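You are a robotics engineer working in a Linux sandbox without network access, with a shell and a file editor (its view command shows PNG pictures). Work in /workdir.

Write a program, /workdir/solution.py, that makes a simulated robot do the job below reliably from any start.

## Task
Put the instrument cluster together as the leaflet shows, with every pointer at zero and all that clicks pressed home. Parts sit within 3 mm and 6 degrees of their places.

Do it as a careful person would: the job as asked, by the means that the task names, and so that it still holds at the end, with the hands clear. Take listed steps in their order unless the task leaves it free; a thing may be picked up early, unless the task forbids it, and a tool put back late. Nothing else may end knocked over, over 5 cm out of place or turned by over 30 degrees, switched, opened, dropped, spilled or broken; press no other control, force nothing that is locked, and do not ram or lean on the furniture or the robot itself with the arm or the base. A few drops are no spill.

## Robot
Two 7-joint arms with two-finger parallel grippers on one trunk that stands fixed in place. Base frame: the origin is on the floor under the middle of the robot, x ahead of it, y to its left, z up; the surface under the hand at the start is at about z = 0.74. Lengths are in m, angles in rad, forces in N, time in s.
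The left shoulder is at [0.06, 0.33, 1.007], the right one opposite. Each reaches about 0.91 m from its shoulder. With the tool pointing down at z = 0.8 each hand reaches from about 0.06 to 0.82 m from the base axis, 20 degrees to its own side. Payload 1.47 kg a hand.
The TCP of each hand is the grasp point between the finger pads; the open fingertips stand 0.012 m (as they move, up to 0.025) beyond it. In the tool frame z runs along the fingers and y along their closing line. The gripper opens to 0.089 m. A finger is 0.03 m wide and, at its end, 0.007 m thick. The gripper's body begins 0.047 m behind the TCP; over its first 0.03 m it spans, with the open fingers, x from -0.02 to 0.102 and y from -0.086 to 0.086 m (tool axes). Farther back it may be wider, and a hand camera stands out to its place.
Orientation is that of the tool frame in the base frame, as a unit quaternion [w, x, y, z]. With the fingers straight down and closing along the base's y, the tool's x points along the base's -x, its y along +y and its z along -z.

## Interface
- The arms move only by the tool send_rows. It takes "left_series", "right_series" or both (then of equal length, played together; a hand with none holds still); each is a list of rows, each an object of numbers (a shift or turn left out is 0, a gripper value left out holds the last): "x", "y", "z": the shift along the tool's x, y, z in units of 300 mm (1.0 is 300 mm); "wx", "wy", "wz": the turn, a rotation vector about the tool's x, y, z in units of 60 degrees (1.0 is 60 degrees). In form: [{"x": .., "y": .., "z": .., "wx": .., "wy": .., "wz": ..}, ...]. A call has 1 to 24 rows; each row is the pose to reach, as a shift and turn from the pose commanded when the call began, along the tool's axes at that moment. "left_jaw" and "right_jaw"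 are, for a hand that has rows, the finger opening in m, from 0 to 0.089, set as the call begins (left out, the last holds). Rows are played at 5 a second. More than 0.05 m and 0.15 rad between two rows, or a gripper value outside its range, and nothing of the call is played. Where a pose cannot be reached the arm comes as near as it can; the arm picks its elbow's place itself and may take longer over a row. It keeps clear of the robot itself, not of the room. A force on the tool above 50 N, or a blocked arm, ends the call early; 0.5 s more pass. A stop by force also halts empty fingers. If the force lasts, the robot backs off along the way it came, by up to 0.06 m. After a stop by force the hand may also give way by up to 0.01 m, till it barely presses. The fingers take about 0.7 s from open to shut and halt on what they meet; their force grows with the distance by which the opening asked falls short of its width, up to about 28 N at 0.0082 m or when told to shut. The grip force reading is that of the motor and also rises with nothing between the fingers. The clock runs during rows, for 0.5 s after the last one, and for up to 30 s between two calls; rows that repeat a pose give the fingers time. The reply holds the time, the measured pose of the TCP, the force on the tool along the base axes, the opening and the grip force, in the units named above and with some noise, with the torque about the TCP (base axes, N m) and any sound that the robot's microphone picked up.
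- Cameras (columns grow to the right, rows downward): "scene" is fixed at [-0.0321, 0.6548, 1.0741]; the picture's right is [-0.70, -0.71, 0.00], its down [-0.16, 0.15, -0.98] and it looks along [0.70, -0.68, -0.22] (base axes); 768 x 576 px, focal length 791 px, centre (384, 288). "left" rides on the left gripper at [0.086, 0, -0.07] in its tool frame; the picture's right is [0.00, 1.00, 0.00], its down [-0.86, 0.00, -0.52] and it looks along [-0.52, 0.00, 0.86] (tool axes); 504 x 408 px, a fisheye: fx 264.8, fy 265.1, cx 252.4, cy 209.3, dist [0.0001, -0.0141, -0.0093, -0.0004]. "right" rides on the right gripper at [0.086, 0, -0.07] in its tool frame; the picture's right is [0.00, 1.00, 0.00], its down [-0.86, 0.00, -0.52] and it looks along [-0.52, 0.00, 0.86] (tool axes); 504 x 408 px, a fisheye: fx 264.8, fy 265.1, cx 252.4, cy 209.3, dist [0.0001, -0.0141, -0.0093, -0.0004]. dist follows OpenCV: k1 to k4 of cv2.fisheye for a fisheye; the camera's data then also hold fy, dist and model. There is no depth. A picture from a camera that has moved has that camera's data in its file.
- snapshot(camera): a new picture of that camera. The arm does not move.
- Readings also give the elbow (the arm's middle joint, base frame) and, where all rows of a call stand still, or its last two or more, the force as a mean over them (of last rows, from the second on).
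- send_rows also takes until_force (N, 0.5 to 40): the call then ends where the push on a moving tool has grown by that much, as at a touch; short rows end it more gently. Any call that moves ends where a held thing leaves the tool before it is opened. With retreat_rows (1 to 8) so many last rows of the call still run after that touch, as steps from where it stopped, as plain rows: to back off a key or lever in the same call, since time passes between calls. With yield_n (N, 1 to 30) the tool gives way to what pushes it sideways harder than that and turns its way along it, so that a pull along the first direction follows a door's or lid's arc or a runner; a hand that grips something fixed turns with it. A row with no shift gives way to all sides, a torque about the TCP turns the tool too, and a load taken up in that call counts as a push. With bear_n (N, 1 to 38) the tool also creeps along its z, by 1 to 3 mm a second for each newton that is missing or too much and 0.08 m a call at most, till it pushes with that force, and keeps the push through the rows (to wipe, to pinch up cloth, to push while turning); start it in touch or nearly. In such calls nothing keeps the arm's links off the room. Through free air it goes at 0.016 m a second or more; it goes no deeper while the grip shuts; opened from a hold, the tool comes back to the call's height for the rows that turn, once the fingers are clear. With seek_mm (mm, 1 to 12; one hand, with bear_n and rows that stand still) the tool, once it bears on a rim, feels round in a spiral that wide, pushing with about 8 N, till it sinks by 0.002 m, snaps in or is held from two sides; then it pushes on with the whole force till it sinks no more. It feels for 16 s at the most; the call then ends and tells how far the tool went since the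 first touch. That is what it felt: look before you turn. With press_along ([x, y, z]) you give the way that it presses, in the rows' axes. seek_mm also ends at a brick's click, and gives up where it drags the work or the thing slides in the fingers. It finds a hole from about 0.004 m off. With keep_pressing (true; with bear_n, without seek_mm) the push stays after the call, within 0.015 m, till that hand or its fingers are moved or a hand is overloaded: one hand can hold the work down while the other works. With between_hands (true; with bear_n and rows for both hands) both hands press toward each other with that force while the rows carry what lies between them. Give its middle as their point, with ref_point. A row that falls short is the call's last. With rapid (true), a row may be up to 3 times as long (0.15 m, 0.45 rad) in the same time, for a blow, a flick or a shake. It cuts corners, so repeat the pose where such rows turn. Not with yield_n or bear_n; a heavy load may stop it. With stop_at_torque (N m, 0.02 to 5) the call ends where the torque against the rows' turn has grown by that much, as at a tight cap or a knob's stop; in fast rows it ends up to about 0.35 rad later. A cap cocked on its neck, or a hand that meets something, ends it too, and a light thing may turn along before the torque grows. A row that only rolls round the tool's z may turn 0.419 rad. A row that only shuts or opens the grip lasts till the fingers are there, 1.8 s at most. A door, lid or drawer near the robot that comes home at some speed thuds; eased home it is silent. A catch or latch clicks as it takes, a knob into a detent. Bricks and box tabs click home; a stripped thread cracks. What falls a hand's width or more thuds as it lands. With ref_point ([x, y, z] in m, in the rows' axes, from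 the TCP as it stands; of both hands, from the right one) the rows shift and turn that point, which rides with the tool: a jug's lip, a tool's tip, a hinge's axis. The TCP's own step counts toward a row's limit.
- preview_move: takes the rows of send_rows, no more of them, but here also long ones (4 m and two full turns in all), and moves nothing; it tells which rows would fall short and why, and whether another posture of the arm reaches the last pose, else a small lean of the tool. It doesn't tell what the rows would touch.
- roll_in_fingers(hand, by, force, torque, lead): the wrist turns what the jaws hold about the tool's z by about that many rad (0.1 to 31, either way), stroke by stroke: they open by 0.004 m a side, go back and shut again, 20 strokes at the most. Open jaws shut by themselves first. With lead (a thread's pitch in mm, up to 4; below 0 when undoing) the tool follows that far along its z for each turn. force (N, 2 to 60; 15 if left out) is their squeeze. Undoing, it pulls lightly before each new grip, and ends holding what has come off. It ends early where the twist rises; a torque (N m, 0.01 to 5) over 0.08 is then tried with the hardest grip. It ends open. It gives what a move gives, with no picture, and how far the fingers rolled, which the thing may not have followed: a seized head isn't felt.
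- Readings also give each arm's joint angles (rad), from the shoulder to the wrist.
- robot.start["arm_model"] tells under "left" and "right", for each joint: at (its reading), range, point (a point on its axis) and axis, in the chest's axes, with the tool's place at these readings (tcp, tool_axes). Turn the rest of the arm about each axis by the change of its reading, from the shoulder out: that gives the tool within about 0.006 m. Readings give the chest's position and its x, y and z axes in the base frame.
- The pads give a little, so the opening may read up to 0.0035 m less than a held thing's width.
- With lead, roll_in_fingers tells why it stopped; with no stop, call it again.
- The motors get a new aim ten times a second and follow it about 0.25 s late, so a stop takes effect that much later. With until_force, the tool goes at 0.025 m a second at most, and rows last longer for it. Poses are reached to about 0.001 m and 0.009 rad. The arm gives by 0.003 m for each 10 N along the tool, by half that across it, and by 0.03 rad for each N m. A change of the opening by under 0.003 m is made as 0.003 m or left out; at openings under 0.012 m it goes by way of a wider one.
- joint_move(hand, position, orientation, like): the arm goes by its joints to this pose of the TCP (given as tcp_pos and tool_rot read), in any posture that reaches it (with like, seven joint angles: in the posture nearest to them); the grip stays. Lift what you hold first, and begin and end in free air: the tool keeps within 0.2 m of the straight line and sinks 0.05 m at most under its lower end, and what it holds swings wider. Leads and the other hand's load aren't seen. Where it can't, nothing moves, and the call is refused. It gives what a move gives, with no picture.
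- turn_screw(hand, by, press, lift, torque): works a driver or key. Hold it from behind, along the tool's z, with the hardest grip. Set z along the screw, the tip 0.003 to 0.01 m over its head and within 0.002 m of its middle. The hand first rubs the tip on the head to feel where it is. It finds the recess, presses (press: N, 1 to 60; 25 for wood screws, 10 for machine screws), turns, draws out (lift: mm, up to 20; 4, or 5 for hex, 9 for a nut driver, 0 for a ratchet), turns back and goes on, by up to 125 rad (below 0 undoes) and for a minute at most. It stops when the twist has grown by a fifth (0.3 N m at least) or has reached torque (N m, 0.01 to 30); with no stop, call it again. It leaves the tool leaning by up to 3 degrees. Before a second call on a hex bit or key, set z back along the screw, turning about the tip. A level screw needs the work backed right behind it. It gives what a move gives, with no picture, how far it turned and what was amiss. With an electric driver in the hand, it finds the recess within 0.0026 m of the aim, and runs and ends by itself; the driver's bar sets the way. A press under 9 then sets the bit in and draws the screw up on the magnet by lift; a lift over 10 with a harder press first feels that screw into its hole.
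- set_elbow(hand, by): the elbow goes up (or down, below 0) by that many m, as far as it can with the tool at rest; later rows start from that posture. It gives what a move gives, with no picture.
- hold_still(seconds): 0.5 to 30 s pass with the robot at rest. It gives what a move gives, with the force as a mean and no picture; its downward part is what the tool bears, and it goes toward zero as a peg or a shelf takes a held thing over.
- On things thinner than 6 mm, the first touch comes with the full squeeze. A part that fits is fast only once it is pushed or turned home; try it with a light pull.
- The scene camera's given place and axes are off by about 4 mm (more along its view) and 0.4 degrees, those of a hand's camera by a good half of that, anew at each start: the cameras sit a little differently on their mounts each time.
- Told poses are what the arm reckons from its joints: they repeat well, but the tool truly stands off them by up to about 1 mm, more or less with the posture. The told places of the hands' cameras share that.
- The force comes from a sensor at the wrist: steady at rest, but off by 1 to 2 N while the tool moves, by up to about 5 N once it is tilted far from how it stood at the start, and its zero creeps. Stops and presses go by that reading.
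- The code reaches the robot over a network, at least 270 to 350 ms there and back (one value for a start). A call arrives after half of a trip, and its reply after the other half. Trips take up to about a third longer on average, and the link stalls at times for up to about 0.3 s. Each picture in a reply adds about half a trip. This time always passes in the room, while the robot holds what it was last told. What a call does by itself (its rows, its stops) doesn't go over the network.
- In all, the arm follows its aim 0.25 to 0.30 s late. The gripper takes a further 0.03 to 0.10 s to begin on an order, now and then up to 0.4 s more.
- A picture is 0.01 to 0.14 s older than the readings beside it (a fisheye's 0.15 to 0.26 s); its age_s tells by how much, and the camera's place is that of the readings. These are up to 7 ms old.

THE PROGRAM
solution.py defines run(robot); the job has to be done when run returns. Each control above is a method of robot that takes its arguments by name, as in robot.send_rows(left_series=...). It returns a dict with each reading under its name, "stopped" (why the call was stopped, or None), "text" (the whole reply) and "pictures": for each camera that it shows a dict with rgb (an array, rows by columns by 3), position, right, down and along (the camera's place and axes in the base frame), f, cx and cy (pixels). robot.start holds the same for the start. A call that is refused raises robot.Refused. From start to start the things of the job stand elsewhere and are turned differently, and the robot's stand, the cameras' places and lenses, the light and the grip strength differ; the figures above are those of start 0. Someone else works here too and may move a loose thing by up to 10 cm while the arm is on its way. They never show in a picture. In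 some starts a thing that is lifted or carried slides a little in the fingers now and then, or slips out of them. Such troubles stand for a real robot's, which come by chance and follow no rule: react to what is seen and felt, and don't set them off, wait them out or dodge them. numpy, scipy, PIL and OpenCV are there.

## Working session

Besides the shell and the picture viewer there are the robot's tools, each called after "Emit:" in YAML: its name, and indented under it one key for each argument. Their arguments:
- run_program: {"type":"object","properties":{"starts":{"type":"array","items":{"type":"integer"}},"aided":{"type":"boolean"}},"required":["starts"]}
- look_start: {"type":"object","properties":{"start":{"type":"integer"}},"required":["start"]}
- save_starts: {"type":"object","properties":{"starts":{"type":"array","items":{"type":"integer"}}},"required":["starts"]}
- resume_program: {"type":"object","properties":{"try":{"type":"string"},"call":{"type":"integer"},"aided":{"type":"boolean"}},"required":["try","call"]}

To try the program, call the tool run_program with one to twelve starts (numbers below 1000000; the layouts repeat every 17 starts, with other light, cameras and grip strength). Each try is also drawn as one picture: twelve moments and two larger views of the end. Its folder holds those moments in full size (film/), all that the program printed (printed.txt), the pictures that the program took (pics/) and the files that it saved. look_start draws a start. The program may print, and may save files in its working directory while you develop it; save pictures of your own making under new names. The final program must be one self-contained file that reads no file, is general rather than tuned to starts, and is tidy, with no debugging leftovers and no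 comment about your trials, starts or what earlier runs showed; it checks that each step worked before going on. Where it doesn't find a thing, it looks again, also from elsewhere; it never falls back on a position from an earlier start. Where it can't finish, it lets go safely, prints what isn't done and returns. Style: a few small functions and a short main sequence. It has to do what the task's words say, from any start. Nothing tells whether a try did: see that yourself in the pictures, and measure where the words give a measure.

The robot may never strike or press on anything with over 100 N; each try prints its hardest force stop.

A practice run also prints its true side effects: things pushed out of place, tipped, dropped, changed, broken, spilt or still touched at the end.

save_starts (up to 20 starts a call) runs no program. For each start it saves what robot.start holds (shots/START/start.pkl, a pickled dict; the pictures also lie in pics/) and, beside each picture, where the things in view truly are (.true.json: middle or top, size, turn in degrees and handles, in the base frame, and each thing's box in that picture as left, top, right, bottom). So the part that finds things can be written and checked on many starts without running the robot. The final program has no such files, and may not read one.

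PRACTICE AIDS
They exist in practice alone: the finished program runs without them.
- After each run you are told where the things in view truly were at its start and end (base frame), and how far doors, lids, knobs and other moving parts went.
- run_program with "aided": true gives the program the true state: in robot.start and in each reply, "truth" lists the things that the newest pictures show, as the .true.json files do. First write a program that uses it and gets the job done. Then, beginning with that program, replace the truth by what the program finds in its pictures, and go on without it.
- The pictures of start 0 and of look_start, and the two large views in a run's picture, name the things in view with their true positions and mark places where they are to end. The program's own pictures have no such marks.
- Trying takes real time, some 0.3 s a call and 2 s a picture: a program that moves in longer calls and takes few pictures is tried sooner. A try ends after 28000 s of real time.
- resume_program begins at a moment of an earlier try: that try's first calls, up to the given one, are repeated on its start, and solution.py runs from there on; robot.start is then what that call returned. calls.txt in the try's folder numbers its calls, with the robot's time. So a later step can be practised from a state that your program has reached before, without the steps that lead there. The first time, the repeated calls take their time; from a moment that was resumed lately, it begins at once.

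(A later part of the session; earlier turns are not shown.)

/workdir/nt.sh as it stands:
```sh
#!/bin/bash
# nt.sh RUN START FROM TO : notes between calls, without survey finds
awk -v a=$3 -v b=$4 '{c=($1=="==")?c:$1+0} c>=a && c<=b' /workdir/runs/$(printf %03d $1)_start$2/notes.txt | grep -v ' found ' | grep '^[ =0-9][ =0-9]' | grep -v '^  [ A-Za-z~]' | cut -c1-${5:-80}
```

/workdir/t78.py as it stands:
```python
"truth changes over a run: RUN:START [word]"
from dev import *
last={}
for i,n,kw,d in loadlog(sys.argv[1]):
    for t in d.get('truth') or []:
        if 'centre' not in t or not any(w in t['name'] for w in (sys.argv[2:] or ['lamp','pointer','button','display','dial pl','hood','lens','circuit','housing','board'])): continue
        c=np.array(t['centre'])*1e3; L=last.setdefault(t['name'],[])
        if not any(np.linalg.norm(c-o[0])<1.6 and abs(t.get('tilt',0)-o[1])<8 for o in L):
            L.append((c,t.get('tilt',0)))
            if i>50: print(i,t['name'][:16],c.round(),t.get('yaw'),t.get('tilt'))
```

```bash
cd /workdir; export OMP_NUM_THREADS=1; ./nt.sh 41 144 560 745 | grep -v " plan \|found\| on  " | cut -c1-110 | head -50; python3 t78.py 41:144 "long orange" | awk '$1>465' | tr '\n' ';' | sed 's/long orange poin//g' | cut -c1-1500
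```

```text
561 over  5.20 -2.1 -0.9 5.2 0.2 0.2 -0.2
565 over  5.50 0.8 3 5.5 0.2 0.2 -0.2
569 over  5.40 0.3 -2.3 5.4 0.1 -0.3 0.3
573 over  5.30 2.5 1.1 5.3 0.2 0.2 -0.2
577 over  5.40 1.8 -1.2 5.4 0.1 -0.3 -0.2
581 over  5.30 -1.8 0.4 5.3 -0.1 0 -0.1
585 over  5.10 -2.2 -2.4 5.1 -0.1 -0.1 -0.1
589 over  2.60 -2 3 2.6 0 0.4 0.1
592 needle long pointer 0.86 -0.2 0.3 0 0 0 8.8
600 needle long pointer 0.78 -1 0.4 -0.1 0 0 27.4
608 needle long pointer 0.83 1.1 0.7 0.2 0 0 28.5
616 needle long pointer 0.75 1 2.8 0.4 0 0 22
624 needle long pointer 0.25 2.1 0.9 0.4 0 0 3.1
628 top  2.31 457.4 19.3 812.6 -23 180
634  ERR 0.00 0 0 0 0 180 0
634 !! pointer: the long pointer did not click
== pointer (call 638, cpu 246)
726 inspect long pointer 0.84 453.6 44.2 786 -162.2 0
728 still long pointer 0.71 -0.8 -0.5 0 0 0 0.6
728 hole long pointer -0.00 454.2 44.9 785.8 -161.7 0
737 in hand long pointer 0.73 -0.3 -0.1 -0.3 0 0 0.3
737 remeasure dial plate 0.61 0.5 -1.2 -0.2 0 0 0
739 touch long pointer -8.09 457.2 13.8 818.9 -44.8 179.7
739  ERR 0.00 0 0 0 0 180 0
739 !! pointer: something is in the way of the long pointer
== pointer (call 750, cpu 394)
506  [445. 179. 779.] -90.0 1;507  [444. 179. 851.] -90.0 0;508  [451.  28. 851.] -90.0 1;511  [447.  24. 794.] -90.0 1;514  [452.  25. 796.] -90.0 1;516  [453.  25. 792.] -90.0 1;526  [452.  27. 797.] -90.0 1;534  [452.  23. 796.] -90.0 1;537  [454.  23. 792.] -90.0 1;537  [442.  23. 783.] -38.0 4;539  [452.  22. 793.] -90.0 1;542  [450.  25. 796.] -90.0 1;544  [451.  25. 792.] -90.0 1;546  [454.  26. 796.] -90.0 1;547  [455.  26. 793.] -90.0 1;559  [455.  24. 793.] -90.0 1;563  [450.  23. 793.] -90.0 1;566  [454.  28. 796.] -90.0 1;568  [454.  27. 792.] -90.0 1;570  [450.  27. 796.] -90.0 1;585  [456.  25. 792.] -90.0 1;585  [442.  25.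 783.] -39.0 4;588  [452.  21. 789.] -90.0 1;590  [454.  18. 791.] -97.0 36;596  [457.  18. 793.] -101.0 59;597  [447.  19. 784.] -30.0 93;604  [447.  18. 785.] -38.0 69;604  [441.  27. 782.] -37.0 0;605  [444.  16. 782.] -16.0 90;605  [441.  29. 782.] -38.0 0;612  [447.  19. 784.] -41.0 60;620  [446.  19. 782.] -35.0 73;620  [442.  37. 782.] -27.0 0;621  [446.  19. 782.] -26.0 90;621  [444.  42. 782.] -27.0 0;631  [446.  19. 782.] -33.0 81;633  [442.  40. 782.] -27.0 0;733  [442.  41. 802.] -27.0 1;734  [442.  41. 852.] -27.0 1;736  [451.  27. 819.] -90.0 1;738  [447.  23. 796.] -90.0 1;740  [448.  23. 851.] -90.0 0;742  [453. 132. 852.] -45.0 1;743  [453. 132. 794.] -45.0 1;744  [452. 132. 753.] -45.0 1;789  [452. 132. 774.] -45.0 0;790  [451. 132. 852.] -45.0 0;792  [448.  27. 818.] -91.0 0;795  [447.  25. 851.] -91.0 0;797  [412. 203. 852.
```

```bash
cd /workdir && ls && wc -l src/*.py && cat src/60_steps.py
```

```text
__pycache__
calls.py
dev.py
devlog.py
e.py
e1.py
e2.py
e_.py
ed.py
final.py
full.py
geo.py
lp.py
meas.py
mk.sh
nt.sh
o1.txt
old
pics
pr.sh
raw.py
runs
sheet.py
shots
solution.py
src
start0
t10.py
t100.py
t101.py
t102.py
t11.py
t110.py
t111.py
t112.py
t113.py
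t114.py
t115.py
t116.py
t117.py
t12.py
t13.py
t14.py
t15.py
t16.py
t17.py
t18.py
t19.py
t20.py
t21.py
t22.py
t23.py
t24.py
t25.py
t30.py
t31.py
t32.py
t33.py
t34.py
t35.py
t36.py
t37.py
t38.py
t39.py
t40.py
t41.py
t42.py
t43.py
t44.py
t45.py
t46.py
t47.py
t48.py
t49.py
t50.py
t51.py
t52.py
t53.py
t54.py
t55.py
t56.py
t57.py
t58.py
t59.py
t60.py
t61.py
t62.py
t63.py
t64.py
t65.py
t66.py
t67.py
t68.py
t69.py
t7.py
t70.py
t71.py
t72.py
t73.py
t74.py
t75.py
t76.py
t77.py
t78.py
t79.py
t8.py
t80.py
t81.py
t82.py
t83.py
t84.py
t85.py
t86.py
t87.py
t88.py
t89.py
t9.py
t90.py
t91.py
t92.py
t93.py
t94.py
t95.py
t96.py
t97.py
t98.py
t99.py
tr.py
v
x.py
x1.py
xlib.py
  114 src/10_base.py
  245 src/15_shapes.py
  309 src/20_vision.py
  205 src/30_hand.py
  200 src/40_bench.py
  400 src/50_handling.py
  157 src/55_lens.py
  270 src/60_steps.py
 1900 total


# ---------------------------------------------------------------- the steps

def sight_kit(bench, hand, places):
    """Looks from these places till the housing and the circuit board are seen; returns them and the picture."""
    for x, y, z in places:
        bench.use(hand).go(hand.lookout(x, y, z), jaw=89)
        view = hand.look()
        hand.white = view.white()
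        if hand.white is not None:
            calibrate(hand, [view], [])
            parts = [part for shape in (HOUSING, CIRCUIT) for part in bench.search([view], shape)[:1]]
            if len(parts) == 2:
                line_up(view, *parts)
                return parts, view
    raise Trouble('the housing and the circuit board are not to be seen')


def line_up(view, housing, circuit):
    """The fingers may hide the housing's ends; unless the picture is against it, they are in line with the board's."""
    (T, quality), (_, before) = (match([view], HOUSING, housing.pose @ shift(x), FLAT)
                                 for x in ((inv(housing.pose) @ circuit.pose)[0, 3] / MM, 0))
    if quality > before - 0.08:
        housing.pose = T


def get_ready(bench):
    """Finds the housing and the circuit board, and with them how each camera sits on its hand."""
    bench.fixed = []
    (housing, _), _ = sight_kit(bench, bench.left, [(x, y, 1.04) for x in (0.62, 0.52, 0.72) for y in (0, 0.15, -0.1)])
    x, y, _ = housing.middle
    for hand in bench.hands:
        (housing, circuit), view = sight_kit(bench, hand, [(x + 0.1, y + j, 0.99) for j in (0, 0.04, -0.04)])
        hand.go(hand_at((x + 0.057, y + 0.02 * hand.arm.sense, 0.9), 70 * hand.arm.sense))
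        share = calibrate(hand, [view, hand.look()], [housing, circuit])
        note('calibrated', hand.side, share, inv(CAMERA) @ hand.mount)
        if share < 0.6:
            raise Trouble('the cameras could not be checked')
        hand.level = housing.pose[2, 3] - 30 * MM
    housing.pose = housing.pose @ turn(z=180 * (housing.pose[0, 1] < 0))
    bench.fixed, bench.level = [housing, Part(BOARD, housing.pose)], bench.right.level
    bench.survey(thorough=False)


def lay_in(bench, shape, plans_for, height, rim):
    """Lays a big part on its place, height mm over the housing's rim, and again if it does not lie right.

    The housing is measured beforehand, except for the hood, through which it can be seen on the way down.
    """
    part, housing = find(bench, shape), bench.fitted(HOUSING)[0]
    home = housing.pose @ shift(z=height)
    if not (shape is HOOD or part.overlaps(housing, 0.2)):
        plan = bench.best(part, plans_for(bench, part), home) or plans_for(bench, part)[0]
        home = remeasure(bench, bench.look_around(plan.hand, home @ plan.grip), housing) @ shift(z=height)
    for _ in range(3):
        hand, _ = pick(bench, part, plans_for, home)
        hand.move(hand.raised(hand.aim))
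        hand.measure_load(hand.look(), SLIDE)
        for over in (48, rim + 8):
            hand.go(home @ shift(z=over) @ hand.grip)
            view = hand.look()
            hand.measure_load(view, SLIDE)
            if shape is HOOD and over == 48:
                home = remeasure(bench, [view], housing, hidden_by=[part]) @ shift(z=height)
        feel_in(hand, home, rim)
        hand.release(60, 8)
        if lies_right(bench.overlook(hand, home), part, home, housing):
            part.pose = level(part.pose)
            return bench.fix(part)
    raise Trouble(f'the {shape.name} does not lie right')


def lies_right(views, part, home, housing):
    """Measures a big part anew; tells whether it is in its place with no corner standing up."""
    shape = AS_FITTED.get(part.shape, part.shape)
    part.pose, share = locate_near(views, shape, home, shape.flips, (2, 2, 2, 1, 1, 1), [housing])
    note('lies', shape.name, share, inv(home) @ part.pose)
    proud = (apply(part.pose, shape.hull) - apply(home, shape.hull))[:, 2].max()
    return share > 0.35 and np.less(apart(home, part.pose), (3.5, 3)).all() and proud < 2.5 * MM


def circuit_grips(bench, part):
    return [plan for x, y in SPINDLES[:2]
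            for plan in grips(bench.hands[::-1], 29, shift(x, y, 5), 3.8, (90, 270), (0, -8, 8, -14, 14), play=12)]


def fit_circuit(bench):
    lay_in(bench, CIRCUIT, circuit_grips, -20.5, 22.1)


def plug_in(bench, shape, plans_for, place, yaws, top):
    """Puts a lamp or the display into the circuit board and clicks it home."""
    circuit = bench.fitted(CIRCUIT)[0]
    hand, _ = take_upright(bench, shape, plans_for, circuit.pose @ shift(*place))
    part = hand.load
    part.pose = circuit.pose @ shift(*place, 2)
    plan = bench.best(part, [Plan(hand, turn(z=yaw) @ hand.grip, 0, hand.width, 0) for yaw in yaws])
    if plan is None:
        raise Trouble(f'there is no way in for the {shape.name}')
    hand.grip, snaps = plan.grip, hand.snaps
    spread = (0.5, 0.1, 0.5, FIXED, FIXED, 3 if shape is DISPLAY else FIXED)
    home = bring(bench, hand, circuit, shift(*place), 42, 4.5, spread, np.copysign(5, -place[1] * hand.grip[1, 1]))
    hand.press(19)
    note('pressed', shape.name, hand.snaps - snaps, inv(home) @ part.pose)
    hand.release(25)
    part.pose = home
    if hand.snaps == snaps:
        click_home(bench, hand, part, top, 7.5)
    bench.fix(part)


def fit_display(bench):
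    plug_in(bench, DISPLAY, display_grips, SLOT, [0], 15)


def fit_lamp(bench):
    plug_in(bench, LAMP, lamp_grips, SOCKETS[len(bench.fitted(LAMP))], range(0, 360, 10), 9)


def fit_dial(bench):
    lay_in(bench, DIAL, dial_grips, -1.3, 33)


def pointer_grips(bench, part):
    """The left hand sets the pointers; one that it cannot take as it stands is laid elsewhere."""
    if not part.upright:
        return righting_grips(bench, part)
    width, hub = 2 * part.shape.solids[0].r / MM, shift(z=-4)
    return (grips([bench.left], width, hub, 3, (0, 180), (0, -8, 8))
            + grips(bench.hands, width, hub, 3, (0, 20, 160, 180, 200, 340), (0, -15, 15), (0, -10, 10), ROUGH))


def needle_angle(hand, part, home):
    """Measures a pointer on its spindle: by how many degrees its needle is turned from zero (endless if unseen)."""
    view, angles = hand.look(), np.arange(-40, 40.1, 0.5)
    hub = locate([view], part.shape, home, (1, 1, 0.5, FIXED, FIXED, 8))[0][:3, 3]
    needle = grid(part.shape.solids[1].high[0] / MM * np.linspace(0.7, 0.95, 8), np.zeros(1))[0] - (0, 0, 5 * MM)
    fan = np.array([apply(inv(view.camera) @ pose(hub, home[:3, :3]) @ turn(z=angle), needle) for angle in angles])
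    red = sample(view.tint[..., 0], view.project(fan)).mean(1)
    red -= np.median(red)
    if red.max() < 0.1:
        return np.inf
    angle = np.average(angles, weights=(red - red.max() / 2).clip(0))
    part.pose = pose(hub, home[:3, :3]) @ turn(z=angle)
    note('needle', part.shape.name, red.max(), inv(home) @ part.pose)
    return angle


def set_to_zero(part, plan, home, snaps):
    """Lets go of a pointer that stands loose on its spindle, and turns it till its needle is seen at zero."""
    hand = plan.hand
    for attempt in range(6):
        hand.release(22)
        angle = needle_angle(hand, part, home @ shift(z=1))
        if abs(angle) < 2 + 0.4 * attempt or hand.snaps > snaps:
            return
        if angle == np.inf:
            raise Trouble('the pointer is not on its spindle')
        hand.lower(part.pose @ plan.grip, 8, force=4)
        if hand.take(part, plan.grip, plan.width):
            hand.move(part.pose @ turn(z=-angle) @ inv(part.pose) @ hand.aim)
    raise Trouble('the pointer does not stay at zero')


def fit_pointer(bench):
    count, dial = len(bench.fitted(LONG) + bench.fitted(SHORT)), bench.fitted(DIAL)[0]
    spindle = shift(*SPINDLES[count], 11.3) @ turn(z=ZERO)
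    hand, plan = take_upright(bench, LONG if count < 2 else SHORT, pointer_grips, dial.pose @ spindle)
    part, snaps = hand.load, hand.snaps
    home = bring(bench, hand, dial, spindle, 35.5, 5.5, (1.5, 0.3, 0.5, FIXED, FIXED, 1.5))
    set_to_zero(part, plan, home, snaps)
    if hand.snaps == snaps:
        hand = click_home(bench, hand, part, -1, 0)
    hand.move(hand.aim, jaw=30)
    bench.fix(part)
    if abs(needle_angle(hand, part, pose(part.pose[:3, 3], home[:3, :3]))) > 6:
        print('Not done: a pointer is fast, but is not seen at zero.')


def hood_grips(bench, part):
    """The hood is the same both ways round; it is taken by the wall that is to be in front."""
    part.pose = part.pose @ turn(z=180 * (part.pose[0, 1] < 0))
    return [plan for x in (0, -25, 25) for plan in
            grips(bench.hands[::-1], 7, shift(x, -51.5, -6), 6, (0, 180), (0, -10, 10), cost=abs(x) / 5, play=14)]


def fit_hood(bench):
    lay_in(bench, HOOD, hood_grips, 18.2, 6)


def button_grips(bench, part):
    if not part.upright:
        return righting_grips(bench, part)
    return grips(bench.hands, 11, shift(z=-5), 3, range(0, 360, 20), (0, -12, -24), (0, -8, 8))


def fit_button(bench):
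    hand, _ = take_upright(bench, BUTTON, button_grips)
    part, dial = hand.load, bench.fitted(DIAL)[0]
    part.pose = dial.pose @ shift(*STEM, 36.8)
    plan = bench.best(part, [Plan(hand, turn(z=yaw) @ hand.grip, 0, 20, abs(yaw) / 90) for yaw in range(-180, 180, 20)])
    if plan is None:
        raise Trouble('the stem is out of reach')
    hand.grip, snaps = plan.grip, hand.snaps
    home = bring(bench, hand, dial, shift(*STEM, 36.8), 35, 7, (1.5, 0.3, 0.5, FIXED, FIXED, FIXED))
    if hand.snaps == snaps:
        hand.press(15)
    hand.release(25)
    part.pose = home
    if hand.snaps == snaps:
        click_home(bench, hand, part, 0, 0)
    bench.fix(part)


def rise(bench, hand):
    hand.move(hand.raised(hand.aim))


def unload(bench, hand):
    if hand.load:
        part = hand.load
        set_down(bench, bench.use(hand))
        bench.laid.append(part)


def let_go(bench):
    """Lays down what the hands hold, and parks them; what else is loose has to be looked for anew."""
    bench.laid = []
    for action, hand in product((rise, unload, unload, Bench.use), bench.hands):
        try:
            action(bench, hand)
        except Exception as trouble:
            print(f'{hand.side} hand: {trouble}')
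    bench.loose = []


def withdraw(bench):
    let_go(bench)
    for hand in bench.hands:
        hand.go(hand.start)


def carry_out(bench, name, step):
    """Tries a step a few times, letting go safely whenever it goes wrong; tells whether it worked."""
    for _ in range(ATTEMPTS):
        try:
            step(bench)
            return True
        except Exception as trouble:
            note(__import__('traceback').format_exc()[-700:] * (not isinstance(trouble, Trouble)), 'ERR', 0, DOWN)
            print(f'{name}: {trouble}')
            let_go(bench)
    return False


ATTEMPTS = 6
STEPS = [('camera check', get_ready), ('circuit board', fit_circuit), ('display', fit_display),
         *[('lamp', fit_lamp)] * 4, ('dial plate', fit_dial), *[('pointer', fit_pointer)] * 4,
         ('hood', fit_hood), ('lens', lay_lens), ('catches of the lens', click_lens), ('button', fit_button),
         ('return of the hands', withdraw)]


def run(robot):
    bench = Bench(robot)
    for number, (name, step) in enumerate(STEPS):
        if not carry_out(bench, name, step):
            print('Not done:', ', '.join(name for name, _ in STEPS[number:]))
            return
    print('All parts are fitted.')
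```

```bash
cd /workdir && cat src/50_handling.py
```

```text
# ---------------------------------------------------------------- handling parts

ROUGH = 50
SLIDE = (3, 1, 2, 1, 3, 1)


def grips(hands, width, frame, depth, yaws, leans=(0,), offsets=(0,), cost=0.0, play=7.0):
    """Plans for pinching a part at the origin of a level frame on it; a leaning finger holds it near its low corner."""
    return [Plan(hand, frame @ pinch(width, depth, yaw, offset, lean), width, width + play,
                 cost + 2 * rank + 0.3 * abs(lean) + 0.1 * abs(offset), cost >= ROUGH)
            for rank, hand in enumerate(hands) for yaw in yaws for lean in leans
            for offset in (offsets if lean == 0 else [np.sign(lean) * 10])]


def pick(bench, part, plans_for, place=None):
    """Looks at a part from near by, takes it by the best of the plans and lifts it; returns the hand and the plan.

    The more often it has looked, the less readily it leaves the part to the other hand.
    """
    plan, unseen = bench.best(part, plans_for(bench, part), place), np.eye(4)
    for attempt in range(9):
        hand = plan.hand if plan else bench.left if part.middle[1] > 0 else bench.right
        above = part.pose @ plan.grip if plan else hand_at(part.middle + (0, 0, 0.025), 180)
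        bench.inspect(bench.overlook(hand, part.pose) if part.shape is HOOD else bench.look_around(hand, above), part)
        plans = [way._replace(cost=way.cost + 4 * attempt * (way.hand is not hand)) for way in plans_for(bench, part)]
        plan = bench.best(part, plans, place, margin=1 - 0.08 * attempt)
        awkward = 0 if part.shape.big or attempt > 3 else plan.cost - ROUGH if plan else np.inf
        if awkward > 15 and shift_dial(bench, part) or awkward > 28 and shove(bench, part):
            plan = bench.best(part, plans_for(bench, part), place)
            continue
        if plan is None:
            raise Trouble(f'the {part.shape.name} cannot be reached')
        if plan.hand is not hand:
            continue
        hand.go(hand.within_reach(part.pose @ plan.grip @ shift(z=-28)), jaw=plan.opening)
        view = hand.look()
        if not still_there(bench, view, part) and apart(part.pose, unseen)[0] > 3:
            unseen = part.pose
        elif part.shape in HOLLOW and wrong_end(view, part):
            part.pose = end_for_end(part.shape, part.pose)
            plan = bench.best(part, plans_for(bench, part), place)
        elif grasp(bench, part, plan):
            return hand, plan
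    raise Trouble(f'the {part.shape.name} could not be taken')


def grasp(bench, part, plan):
    """Lowers the fingers over a part, shuts them and lifts it; tells whether that worked."""
    hand, goal = plan.hand, part.pose @ plan.grip
    if hand.lower(goal, 14, force=4) > -2:
        if plan.slack:
            nestle(hand, part, plan)
        if hand.take(part, plan.grip, plan.width, 0.4 if plan.rough else 0.12):
            hand.move(hand.within_reach(shift(z=20) @ hand.aim), step=8, rest=0)
            return True
    note('snag', part.shape.name, hand.width, inv(goal) @ hand.pose)
    bench.snags.append(goal)
    hand.move(hand.within_reach(hand.aim @ shift(z=-40)), step=15)
    return False


def ways_out(bench, part):
    """Level frames under a small part, each with a distance along its x at which the ground is more open."""
    foot, steps = pose((*part.middle[:2], part.bottom)), np.arange(-60, 60, 1.5)
    ground = apply(inv(foot), bench.drop(apply(foot, grid(steps, steps)), bench.things(part))) / MM
    uneven, ways = ground[np.abs(ground[..., 2]) > 3, :2], []
    for direction, distance in product(range(0, 360, 15), (10, 17, 24)):
        path = np.linspace(0, distance, 4)[:, None, None] * turn(z=direction)[:2, 0]
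        room = np.linalg.norm(uneven - path, axis=2).min(1, initial=30)
        if room[1:].min() >= room[0] and (room[-1] > room[0] + 4 or part.inverted):
            ways.append((room[-1] - 0.2 * distance, foot @ turn(z=direction), distance))
    return [way[1:] for way in sorted(ways, key=lambda way: -way[0])]


def shove(bench, part):
    """Pushes a part that is hemmed in into the open, or one that stands on its head over; tells whether it did."""
    for way, distance in ways_out(bench, part):
        into, rear = inv(part.pose) @ way, apply(inv(way) @ part.pose, part.shape.hull)[:, 0].min() / MM - 3
        plans = [Plan(hand, into @ shift(rear - half, 0, height) @ tips_on((0, 0, 0), yaw), 0, 0, height / 3 - half / 3)
                 for hand in bench.hands for height in ([9] if part.inverted else [2, 7, 9])
                 for yaw, half in ((0, 15.5), (180, 15.5), (90, 7), (270, 7))]
        push = way @ shift(distance + 5) @ inv(way)
        plan = bench.best(part, plans, push @ part.pose)
        if plan and gripper_shape(0).gap(apply(inv(push @ part.pose @ plan.grip), bench.obstacles(part))) > 1.5:
            hand, start = bench.use(plan.hand), part.pose @ plan.grip
            touch(hand, start, beyond=2)
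            start = pose((0, 0, (hand.pose - start)[2, 3] + 0.8 * MM)) @ start
            hand.move(start, push @ start, step=2, until_force=5)
            hand.move(shift(z=30) @ hand.aim, step=10)
            part.pose = way @ shift(distance) @ inv(way) @ part.pose
            note('shove', part.shape.name, distance, start)
            return True
    return False


def nestle(hand, part, plan):
    """Pushes the edges of the nearly shut fingers against a lamp's body, so that they hold all of its plug."""
    hand.move(hand.aim, jaw=plan.width + 2)
    hand.move(hand.aim @ shift(plan.slack + 1.2), step=1, until_force=2)
    pushed = (inv(part.pose @ plan.grip) @ hand.pose)[0, 3] / MM - plan.slack
    part.pose = part.pose @ plan.grip @ shift(pushed) @ inv(plan.grip)


def still_there(bench, view, part):
    """Checks a part's pose in a last picture and corrects it a little."""
    spread = along_axes((1, 1, 0.2, FIXED, FIXED, 2), part.pose)
    T, quality = match([view], part.shape, part.pose, spread, bench.things(part))
    note('still', part.shape.name, quality, inv(part.pose) @ T)
    if quality > 0.42 and apart(T, part.pose)[0] < 3:
        part.pose = T
        return True
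    return False


def lay(hand, place):
    """Lays the load down at a pose, by touch."""
    hand.go(hand.within_reach(shift(z=40) @ place @ hand.grip))
    hand.load.pose, hand.load = place, None
    hand.move(shift(z=20) @ place @ hand.grip, shift(z=-10) @ place @ hand.grip, step=3, until_force=2)
    hand.release(0, 8)
    hand.move(hand.within_reach(shift(z=50) @ hand.aim), step=15)


def set_down(bench, hand, plans_for=None, tip=0.0):
    """Lays a small load on a free spot, where the first of some plans will work, and a big one where it came from.

    With tip, the hand leans by so many degrees, and the load falls the rest of a quarter turn.
    """
    part, origin = hand.load, hand.origin
    pointing = origin[:3, 2]
    if part.shape is DISPLAY and abs(pointing[2]) > 0.7:
        tip = 55
    if tip:
        axis = hand.grip[:3, 1]
        origin = origin @ turn(*90 * axis)
        hand.grip = pose(part.shape.middle) @ turn(*(tip - 90) * axis) @ pose(-part.shape.middle) @ hand.grip
        pointing = (origin @ hand.grip)[:3, 2]
    for spot in [] if part.shape.big else bench.room(part):
        for direction in (0, -45, 45, -90, 90):
            T = turn(z=direction - np.degrees(np.arctan2(pointing[1], pointing[0]))) @ origin
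            T = part.pose = pose(spot - [*apply(T, part.shape.middle)[:2], apply(T, part.shape.hull)[:, 2].min()]) @ T
            laying = bench.best(part, [Plan(hand, hand.grip, 0, hand.width + 8, 0)], margin=3)
            if laying and laying.cost < 5:
                if plans_for is None or bench.best(part, plans_for(bench, part)[:1], margin=4.5):
                    return lay(hand, T)
    lay(hand, origin)


def lying_frame(part):
    """A level frame on a part that lies on its side, with the part's top toward -y."""
    return turn(z=180 * (part.pose[2, 1] < 0)) @ turn(x=-90)


def lamp_grips(bench, part):
    """A lying lamp is taken by its plug, ready for the other hand; where that fails, anyhow, to lay it elsewhere."""
    if part.upright:
        return [plan for play in (7, 3.5) for plan in
                lamp_top_grips(bench.hands, range(0, 360, 15), (0, -10, -20), 14 - 2 * play, play)]
    if part.inverted:
        return []
    flat, plans = lying_frame(part), []
    if np.ptp(bench.drop(apply(part.pose, [(0, 0, z * MM) for z in (4, 13)]), bench.things(part))[:, 2]) < 3 * MM:
        plans = [plan._replace(slack=2.1) for plan in grips([bench.left], 6.5, flat, 4.0, [90], offsets=[17.3], play=9)]
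    corners = np.array([(s * r, y) for r, y in ((3.25, 9), (5.7, 4.5), (5.7, -4.5), (2.5, -9.3)) for s in (-1, 1)])
    square = heading(bench.fitted(HOUSING)[0].pose) - heading(part.pose @ flat)
    for yaw, play in product([0, 90, 180, 270, *(square + np.arange(0, 360, 10))], (7, 4)):
        x, y = (corners @ turn(z=yaw)[:2, :2]).T
        first, last = y < y.min() + 0.3, y > y.max() - 0.3
        askew = abs(x[first].mean() - x[last].mean())
        centre = turn(z=yaw) @ shift((x[first].mean() + x[last].mean()) / 2, (y.min() + y.max()) / 2)
        margin, cost = 12 - askew / 2 - 2 * (askew < 0.1), ROUGH + np.ptp(y) / 2 + 25 * askew / np.ptp(y) + 7 - play
        plans += grips(bench.hands, np.ptp(y), shift(z=4.5) @ flat @ centre, 4.3, [0], (0, -15, 15, -25, 25, -35, 35),
                       (0, -margin, margin), cost, play)
    return plans


def lamp_top_grips(hands, yaws, leans=(0,), cost=0.0, play=7.0):
    """The lamp is held off the fingers' middle, so that they stay clear of the housing's wall."""
    return grips(hands, 11.5, shift(z=6), 4, yaws, leans, [8], cost, play)


def display_grips(bench, part):
    """A lying display is taken by the lower part of its ends, ready for the other hand."""
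    if part.upright:
        return display_top_grips(bench.hands)
    if part.inverted:
        return grips(bench.hands, 34, shift(z=6) @ turn(x=180), 4.5, (90, 270), offsets=[-10], cost=ROUGH)
    flat, leans = lying_frame(part), (0, -15, 15, -25, 25)
    return (grips([bench.left], 34, flat, 5.5, [90], offsets=[9.5])
            + grips(bench.hands, 34, shift(z=7.5) @ flat, 2, (90, 270), leans, (0, -10, 10), ROUGH)
            + grips(bench.hands, 19.5, shift(z=5.25) @ flat, 3, (0, 180), leans, (0, -12, 12), ROUGH + 4))


def display_top_grips(hands):
    """The fingers stand a little to the rear, clear of the housing's wall."""
    return grips(hands, 34, shift(0, 5, 12), 4.5, (90, 270))


def righting_grips(bench, part):
    """Plans to tip a fallen pointer or button: from its head onto its side, and from there onto its foot.

    It is held at the fingers' edge, beside the needle; where that fails, anyhow, to lay it elsewhere.
    """
    width, length = 2 * part.shape.solids[-(part.shape is BUTTON)].r / MM, -2 * part.shape.middle[2] / MM
    hands, leans = bench.hands, (0, -15, 15, -25, 25)
    if part.inverted:
        foot, yaws = shift(z=4 - length) @ turn(x=180), range(0, 360, 30) if part.shape is BUTTON else (90, 270)
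        tipping = grips(hands, width, foot, 3, yaws, offsets=[-12], cost=ROUGH)
        moving = grips(hands, width, foot, 3, (0, 180), leans, (0, -10, 10), ROUGH + 10)
    else:
        flat = turn(z=-np.degrees(np.arctan2(part.pose[2, 0], part.pose[2, 1]))) @ turn(x=-90)
        tipping = grips(hands, width, flat, 4, [90], offsets=[-9 if part.shape is BUTTON else -12], cost=ROUGH)
        moving = grips(hands, length, shift(z=-length / 2) @ flat, 3.5, (0, 180), leans, (0, -10, 10), ROUGH + 10)
    return [plan._replace(tip=70) for plan in tipping] + moving


def hand_over(bench, part):
    """Passes a part from the left hand, which holds its foot, to the right one, which takes it from above."""
    left, right = bench.hands
    meeting = bench.fitted(HOUSING)[0].middle * (1, 1, 0) + (0.03, 0.165, bench.level + 0.1)
    left.go(hand_at(meeting, 90, -60) @ pose(-inv(left.grip)[:3, 3]))
    plans = display_top_grips([right]) if part.shape is DISPLAY else lamp_top_grips([right], (90, 270))
    plan, views = min(plans, key=lambda plan: (part.pose @ plan.grip)[1, 0]), []
    for side in (-35, 35):
        right.go(part.pose @ plan.grip @ shift(0, side, -42), jaw=plan.opening)
        views.append(right.look())
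    spread, holder = (2, 2, 2, *[3 if part.shape is DISPLAY else FIXED] * 3), Part(gripper_shape(left.width), left.pose)
    T, quality = max((match_around(views, part.shape, part.pose @ flip, spread, [holder])
                      for flip in part.shape.flips[:2]), key=lambda fit: fit[1])
    note('hand-over', part.shape.name, quality, inv(part.pose) @ T)
    if quality < 0.48:
        right.move(right.aim @ shift(z=-40))
        raise Trouble(f'the {part.shape.name} has turned in the fingers')
    plan = min(plans, key=lambda plan: (T @ plan.grip)[1, 0])
    part.pose = T
    right.move(T @ plan.grip @ shift(z=-24))
    if right.lower(T @ plan.grip, 8, force=3) < -3 or not right.take(part, plan.grip, plan.width):
        right.move(T @ plan.grip @ shift(z=-50))
        raise Trouble('the hands did not meet')
    right.origin = pose((*meeting[:2], bench.level + 4.5 * MM)) @ turn(z=heading(T))
    left.release(60, 9)
    return bench.use(right)


def take_upright(bench, shape, plans_for, place=None):
    """Takes a small part so that it hangs upright in a hand; returns the hand and the plan by which it was picked."""
    find(bench, shape)
    parts = [part for part in bench.loose if part.shape is shape]
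    part = next((part for part in parts if bench.best(part, plans_for(bench, part))), parts[0])
    for _ in range(6):
        hand, plan = pick(bench, part, plans_for, place if part.upright or shape in HOLLOW else None)
        if not plan.rough:
            return hand if part.upright else hand_over(bench, part), plan
        set_down(bench, hand, plans_for, plan.tip)
    raise Trouble(f'the {shape.name} could not be stood up')


def sound(hand, home, rim, view, aside):
    """A touch aside mm beside the hole, rim mm over the load's place, tells how deep it is in the fingers.

    The picture leaves that open: it only tells the line of sight on which the load lies.
    """
    error = np.inf
    for side in (aside, -aside):
        if error > 2.3:
            error = min(error, hand.lower(home @ shift(z=rim) @ hand.grip @ shift(y=side), 3, 5, 1.5))
            note('touch', hand.load.shape.name, error, hand.pose)
    if error < -4.8:
        raise Trouble(f'something is in the way of the {hand.load.shape.name}')
    sight = apply(inv(view.camera) @ view.tool @ inv(hand.grip), hand.load.shape.middle) @ hand.mount[:3, :3].T
    hand.grip = hand.grip @ shift(*(sight / sight[2] * error))


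def sink(hand, goal, start):
    """Lowers the load toward a tool pose, going on after a mere brush; returns how far over it it stands (mm)."""
    before, over = np.inf, -hand.lower(goal, start, 3)
    while 1.9 < over < before - 0.6:
        hand.move(shift(z=-3) @ goal, step=2, until_force=2)
        before, over = over, (hand.pose - goal)[2, 3] / MM
        note('on', '', before, inv(goal) @ hand.pose)
    return over


def feel_in(hand, home, rim):
    """Lowers the load from rim mm over its place; where it stands up early, the likeliest spot left is tried next."""
    shape, snaps, spots = hand.load.shape, hand.snaps, grid(*[np.arange(-3, 3.01, 0.1)] * 2)
    inside, play = (2, 0.9) if shape.big else (3, 0.4)
    chance, over = (1 + (spots ** 2).sum(2) / MM ** 2) ** -3, rim
    for _ in range(24):
        spot = spots.reshape(-1, 3)[cv2.GaussianBlur(chance, (0, 0), 7.5 * play).argmax()]
        over = sink(hand, home @ pose(spot) @ hand.grip, over + 1.5)
        note('over', '', over, inv(home) @ hand.load.pose)
        if over < -1.5 and hand.snaps == snaps and not shape.big:
            break
        if over < inside or hand.snaps > snaps:
            return
        off = np.linalg.norm((spots - (inv(home) @ hand.load.pose)[:3, 3])[..., :2], axis=2) / MM
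        chance *= 1 - 0.85 * np.exp(-(off / (1.25 * play)) ** 2)
        if shape in (LONG, SHORT):
            # A hub has a funnel: the farther it is off the spindle, the higher it stands.
            chance *= 0.03 + np.exp(-((np.minimum(inside + off, rim) - over) / 1.3) ** 2)
        if shape.big:
            hand.measure_load(hand.look(), SLIDE)
    raise Trouble(f'the {shape.name} did not go in')


def bring(bench, hand, plate, place, over, rim, spread, aside=4.0):
    """Measures a small load from over mm above its place on a plate and sets it in; returns the pose it is to have."""
    hand.go(plate.pose @ place @ shift(z=over) @ hand.grip)
    view = hand.look()
    hand.measure_load(view, spread)
    home = remeasure(bench, [view], plate, hidden_by=[hand.load]) @ place
    sound(hand, home, rim, view, aside)
    feel_in(hand, home, rim)
    return home


def touch(hand, top, opening=0, beyond=5):
    """Feels with the fingertips for a surface at this tool pose; returns how much higher it is (mm)."""
    hand.go(top @ shift(z=-16), jaw=opening)
    height = -hand.lower(top, 9, beyond)
    note('top', '', height, top)
    return height


def press_home(hand, snaps):
    """Presses from a touch, harder if need be, until so many clicks have been heard in all; tells whether they were."""
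    for force in (22, 32):
        if hand.snaps < snaps:
            hand.press(force)
    hand.release(40, 16 - hand.width)
    return hand.snaps >= snaps


def click_home(bench, hand, part, top, opening):
    """Presses a small part that stands loose on its place till it clicks, by a hand that can stand upright over it."""
    yaw = heading(inv(part.pose) @ hand.aim @ DOWN)
    plan = bench.best(part, [Plan(presser, tips_on((0, 0, top * MM), yaw + more, opening), 0, opening, cost + more / 30)
                             for presser, cost in ((hand, 0), (bench.other(hand), 20)) for more in range(0, 360, 90)])
    if plan is None:
        raise Trouble(f'the {part.shape.name} cannot be pressed')
    if plan.hand is not hand:
        hand = bench.use(plan.hand)
        part.pose = locate(bench.look_around(hand, part.pose @ plan.grip), part.shape, part.pose, FLAT)[0]
    snaps = hand.snaps + 1
    if not (-3.5 < touch(hand, part.pose @ plan.grip, opening) < 3.5 and press_home(hand, snaps)):
        raise Trouble(f'the {part.shape.name} did not click')
    return hand


def tips_on(point, yaw, opening=0):
    """An upright tool pose with the fingertips on a point."""
    return hand_at(point, yaw) @ shift(z=-tip_length(opening))


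def remeasure(bench, views, part, hidden_by=()):
    """Measures a part of the cluster as the hand that is to work on it sees it."""
    others = [other for other in bench.fixed if other is not part and other.shape not in (BOARD, LENS)] + [*hidden_by]
    T, share = locate_near(views, AS_FITTED.get(part.shape, part.shape), part.pose, [shift(x) for x in (0, -2.5, 2.5)],
                           (2, 2, 1, FIXED, FIXED, 1), others)
    note('remeasure', part.shape.name, share, inv(part.pose) @ T)
    if share < 0.25:
        raise Trouble(f'the {part.shape.name} is not where it was')
    part.pose = T
    return T


def find(bench, shape):
    """A loose part of this shape; looks again and from elsewhere, and at last under the dial plate."""
    for stage in range(4):
        parts = [part for part in bench.loose if part.shape is shape]
        if parts:
            return parts[0]
        if stage == 2:
            shift_dial(bench)
        if stage < 3:
            bench.survey(thorough=stage > 0)
    raise Trouble(f'no {shape.name} is to be seen')


def dial_grips(bench, part):
    block, leans = shift(0, 36, 6), (0, -10, 10, -20, 20)
    return (grips(bench.hands, 28, block, 4, (90, 270), leans, (0, -5, 5), play=12)
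            + grips(bench.hands, 14, block, 3, (0, 180), leans, cost=5, play=10))


def shift_dial(bench, hemmed=None):
    """Moves the loose dial plate to a free place, off a part that it hems in or may hide; tells whether it did."""
    for dial in [part for part in bench.loose if part.shape is DIAL]:
        def near(T):
            return DIAL.gap(apply(inv(T), [(hemmed or dial).middle])) < 30
        places = [pose(spot) @ turn(z=yaw + more) @ DIAL.rests[0] for yaw, size in ((90, (115, 265)), (0, (265, 115)))
                  for spot in bench.room(dial, size)[::4] for more in (0, 180)] if near(dial.pose) else []
        for place in places:
            if not near(place) and bench.best(dial, dial_grips(bench, dial), place):
                lay(pick(bench, dial, dial_grips, place)[0], place)
                return True
    return False
```

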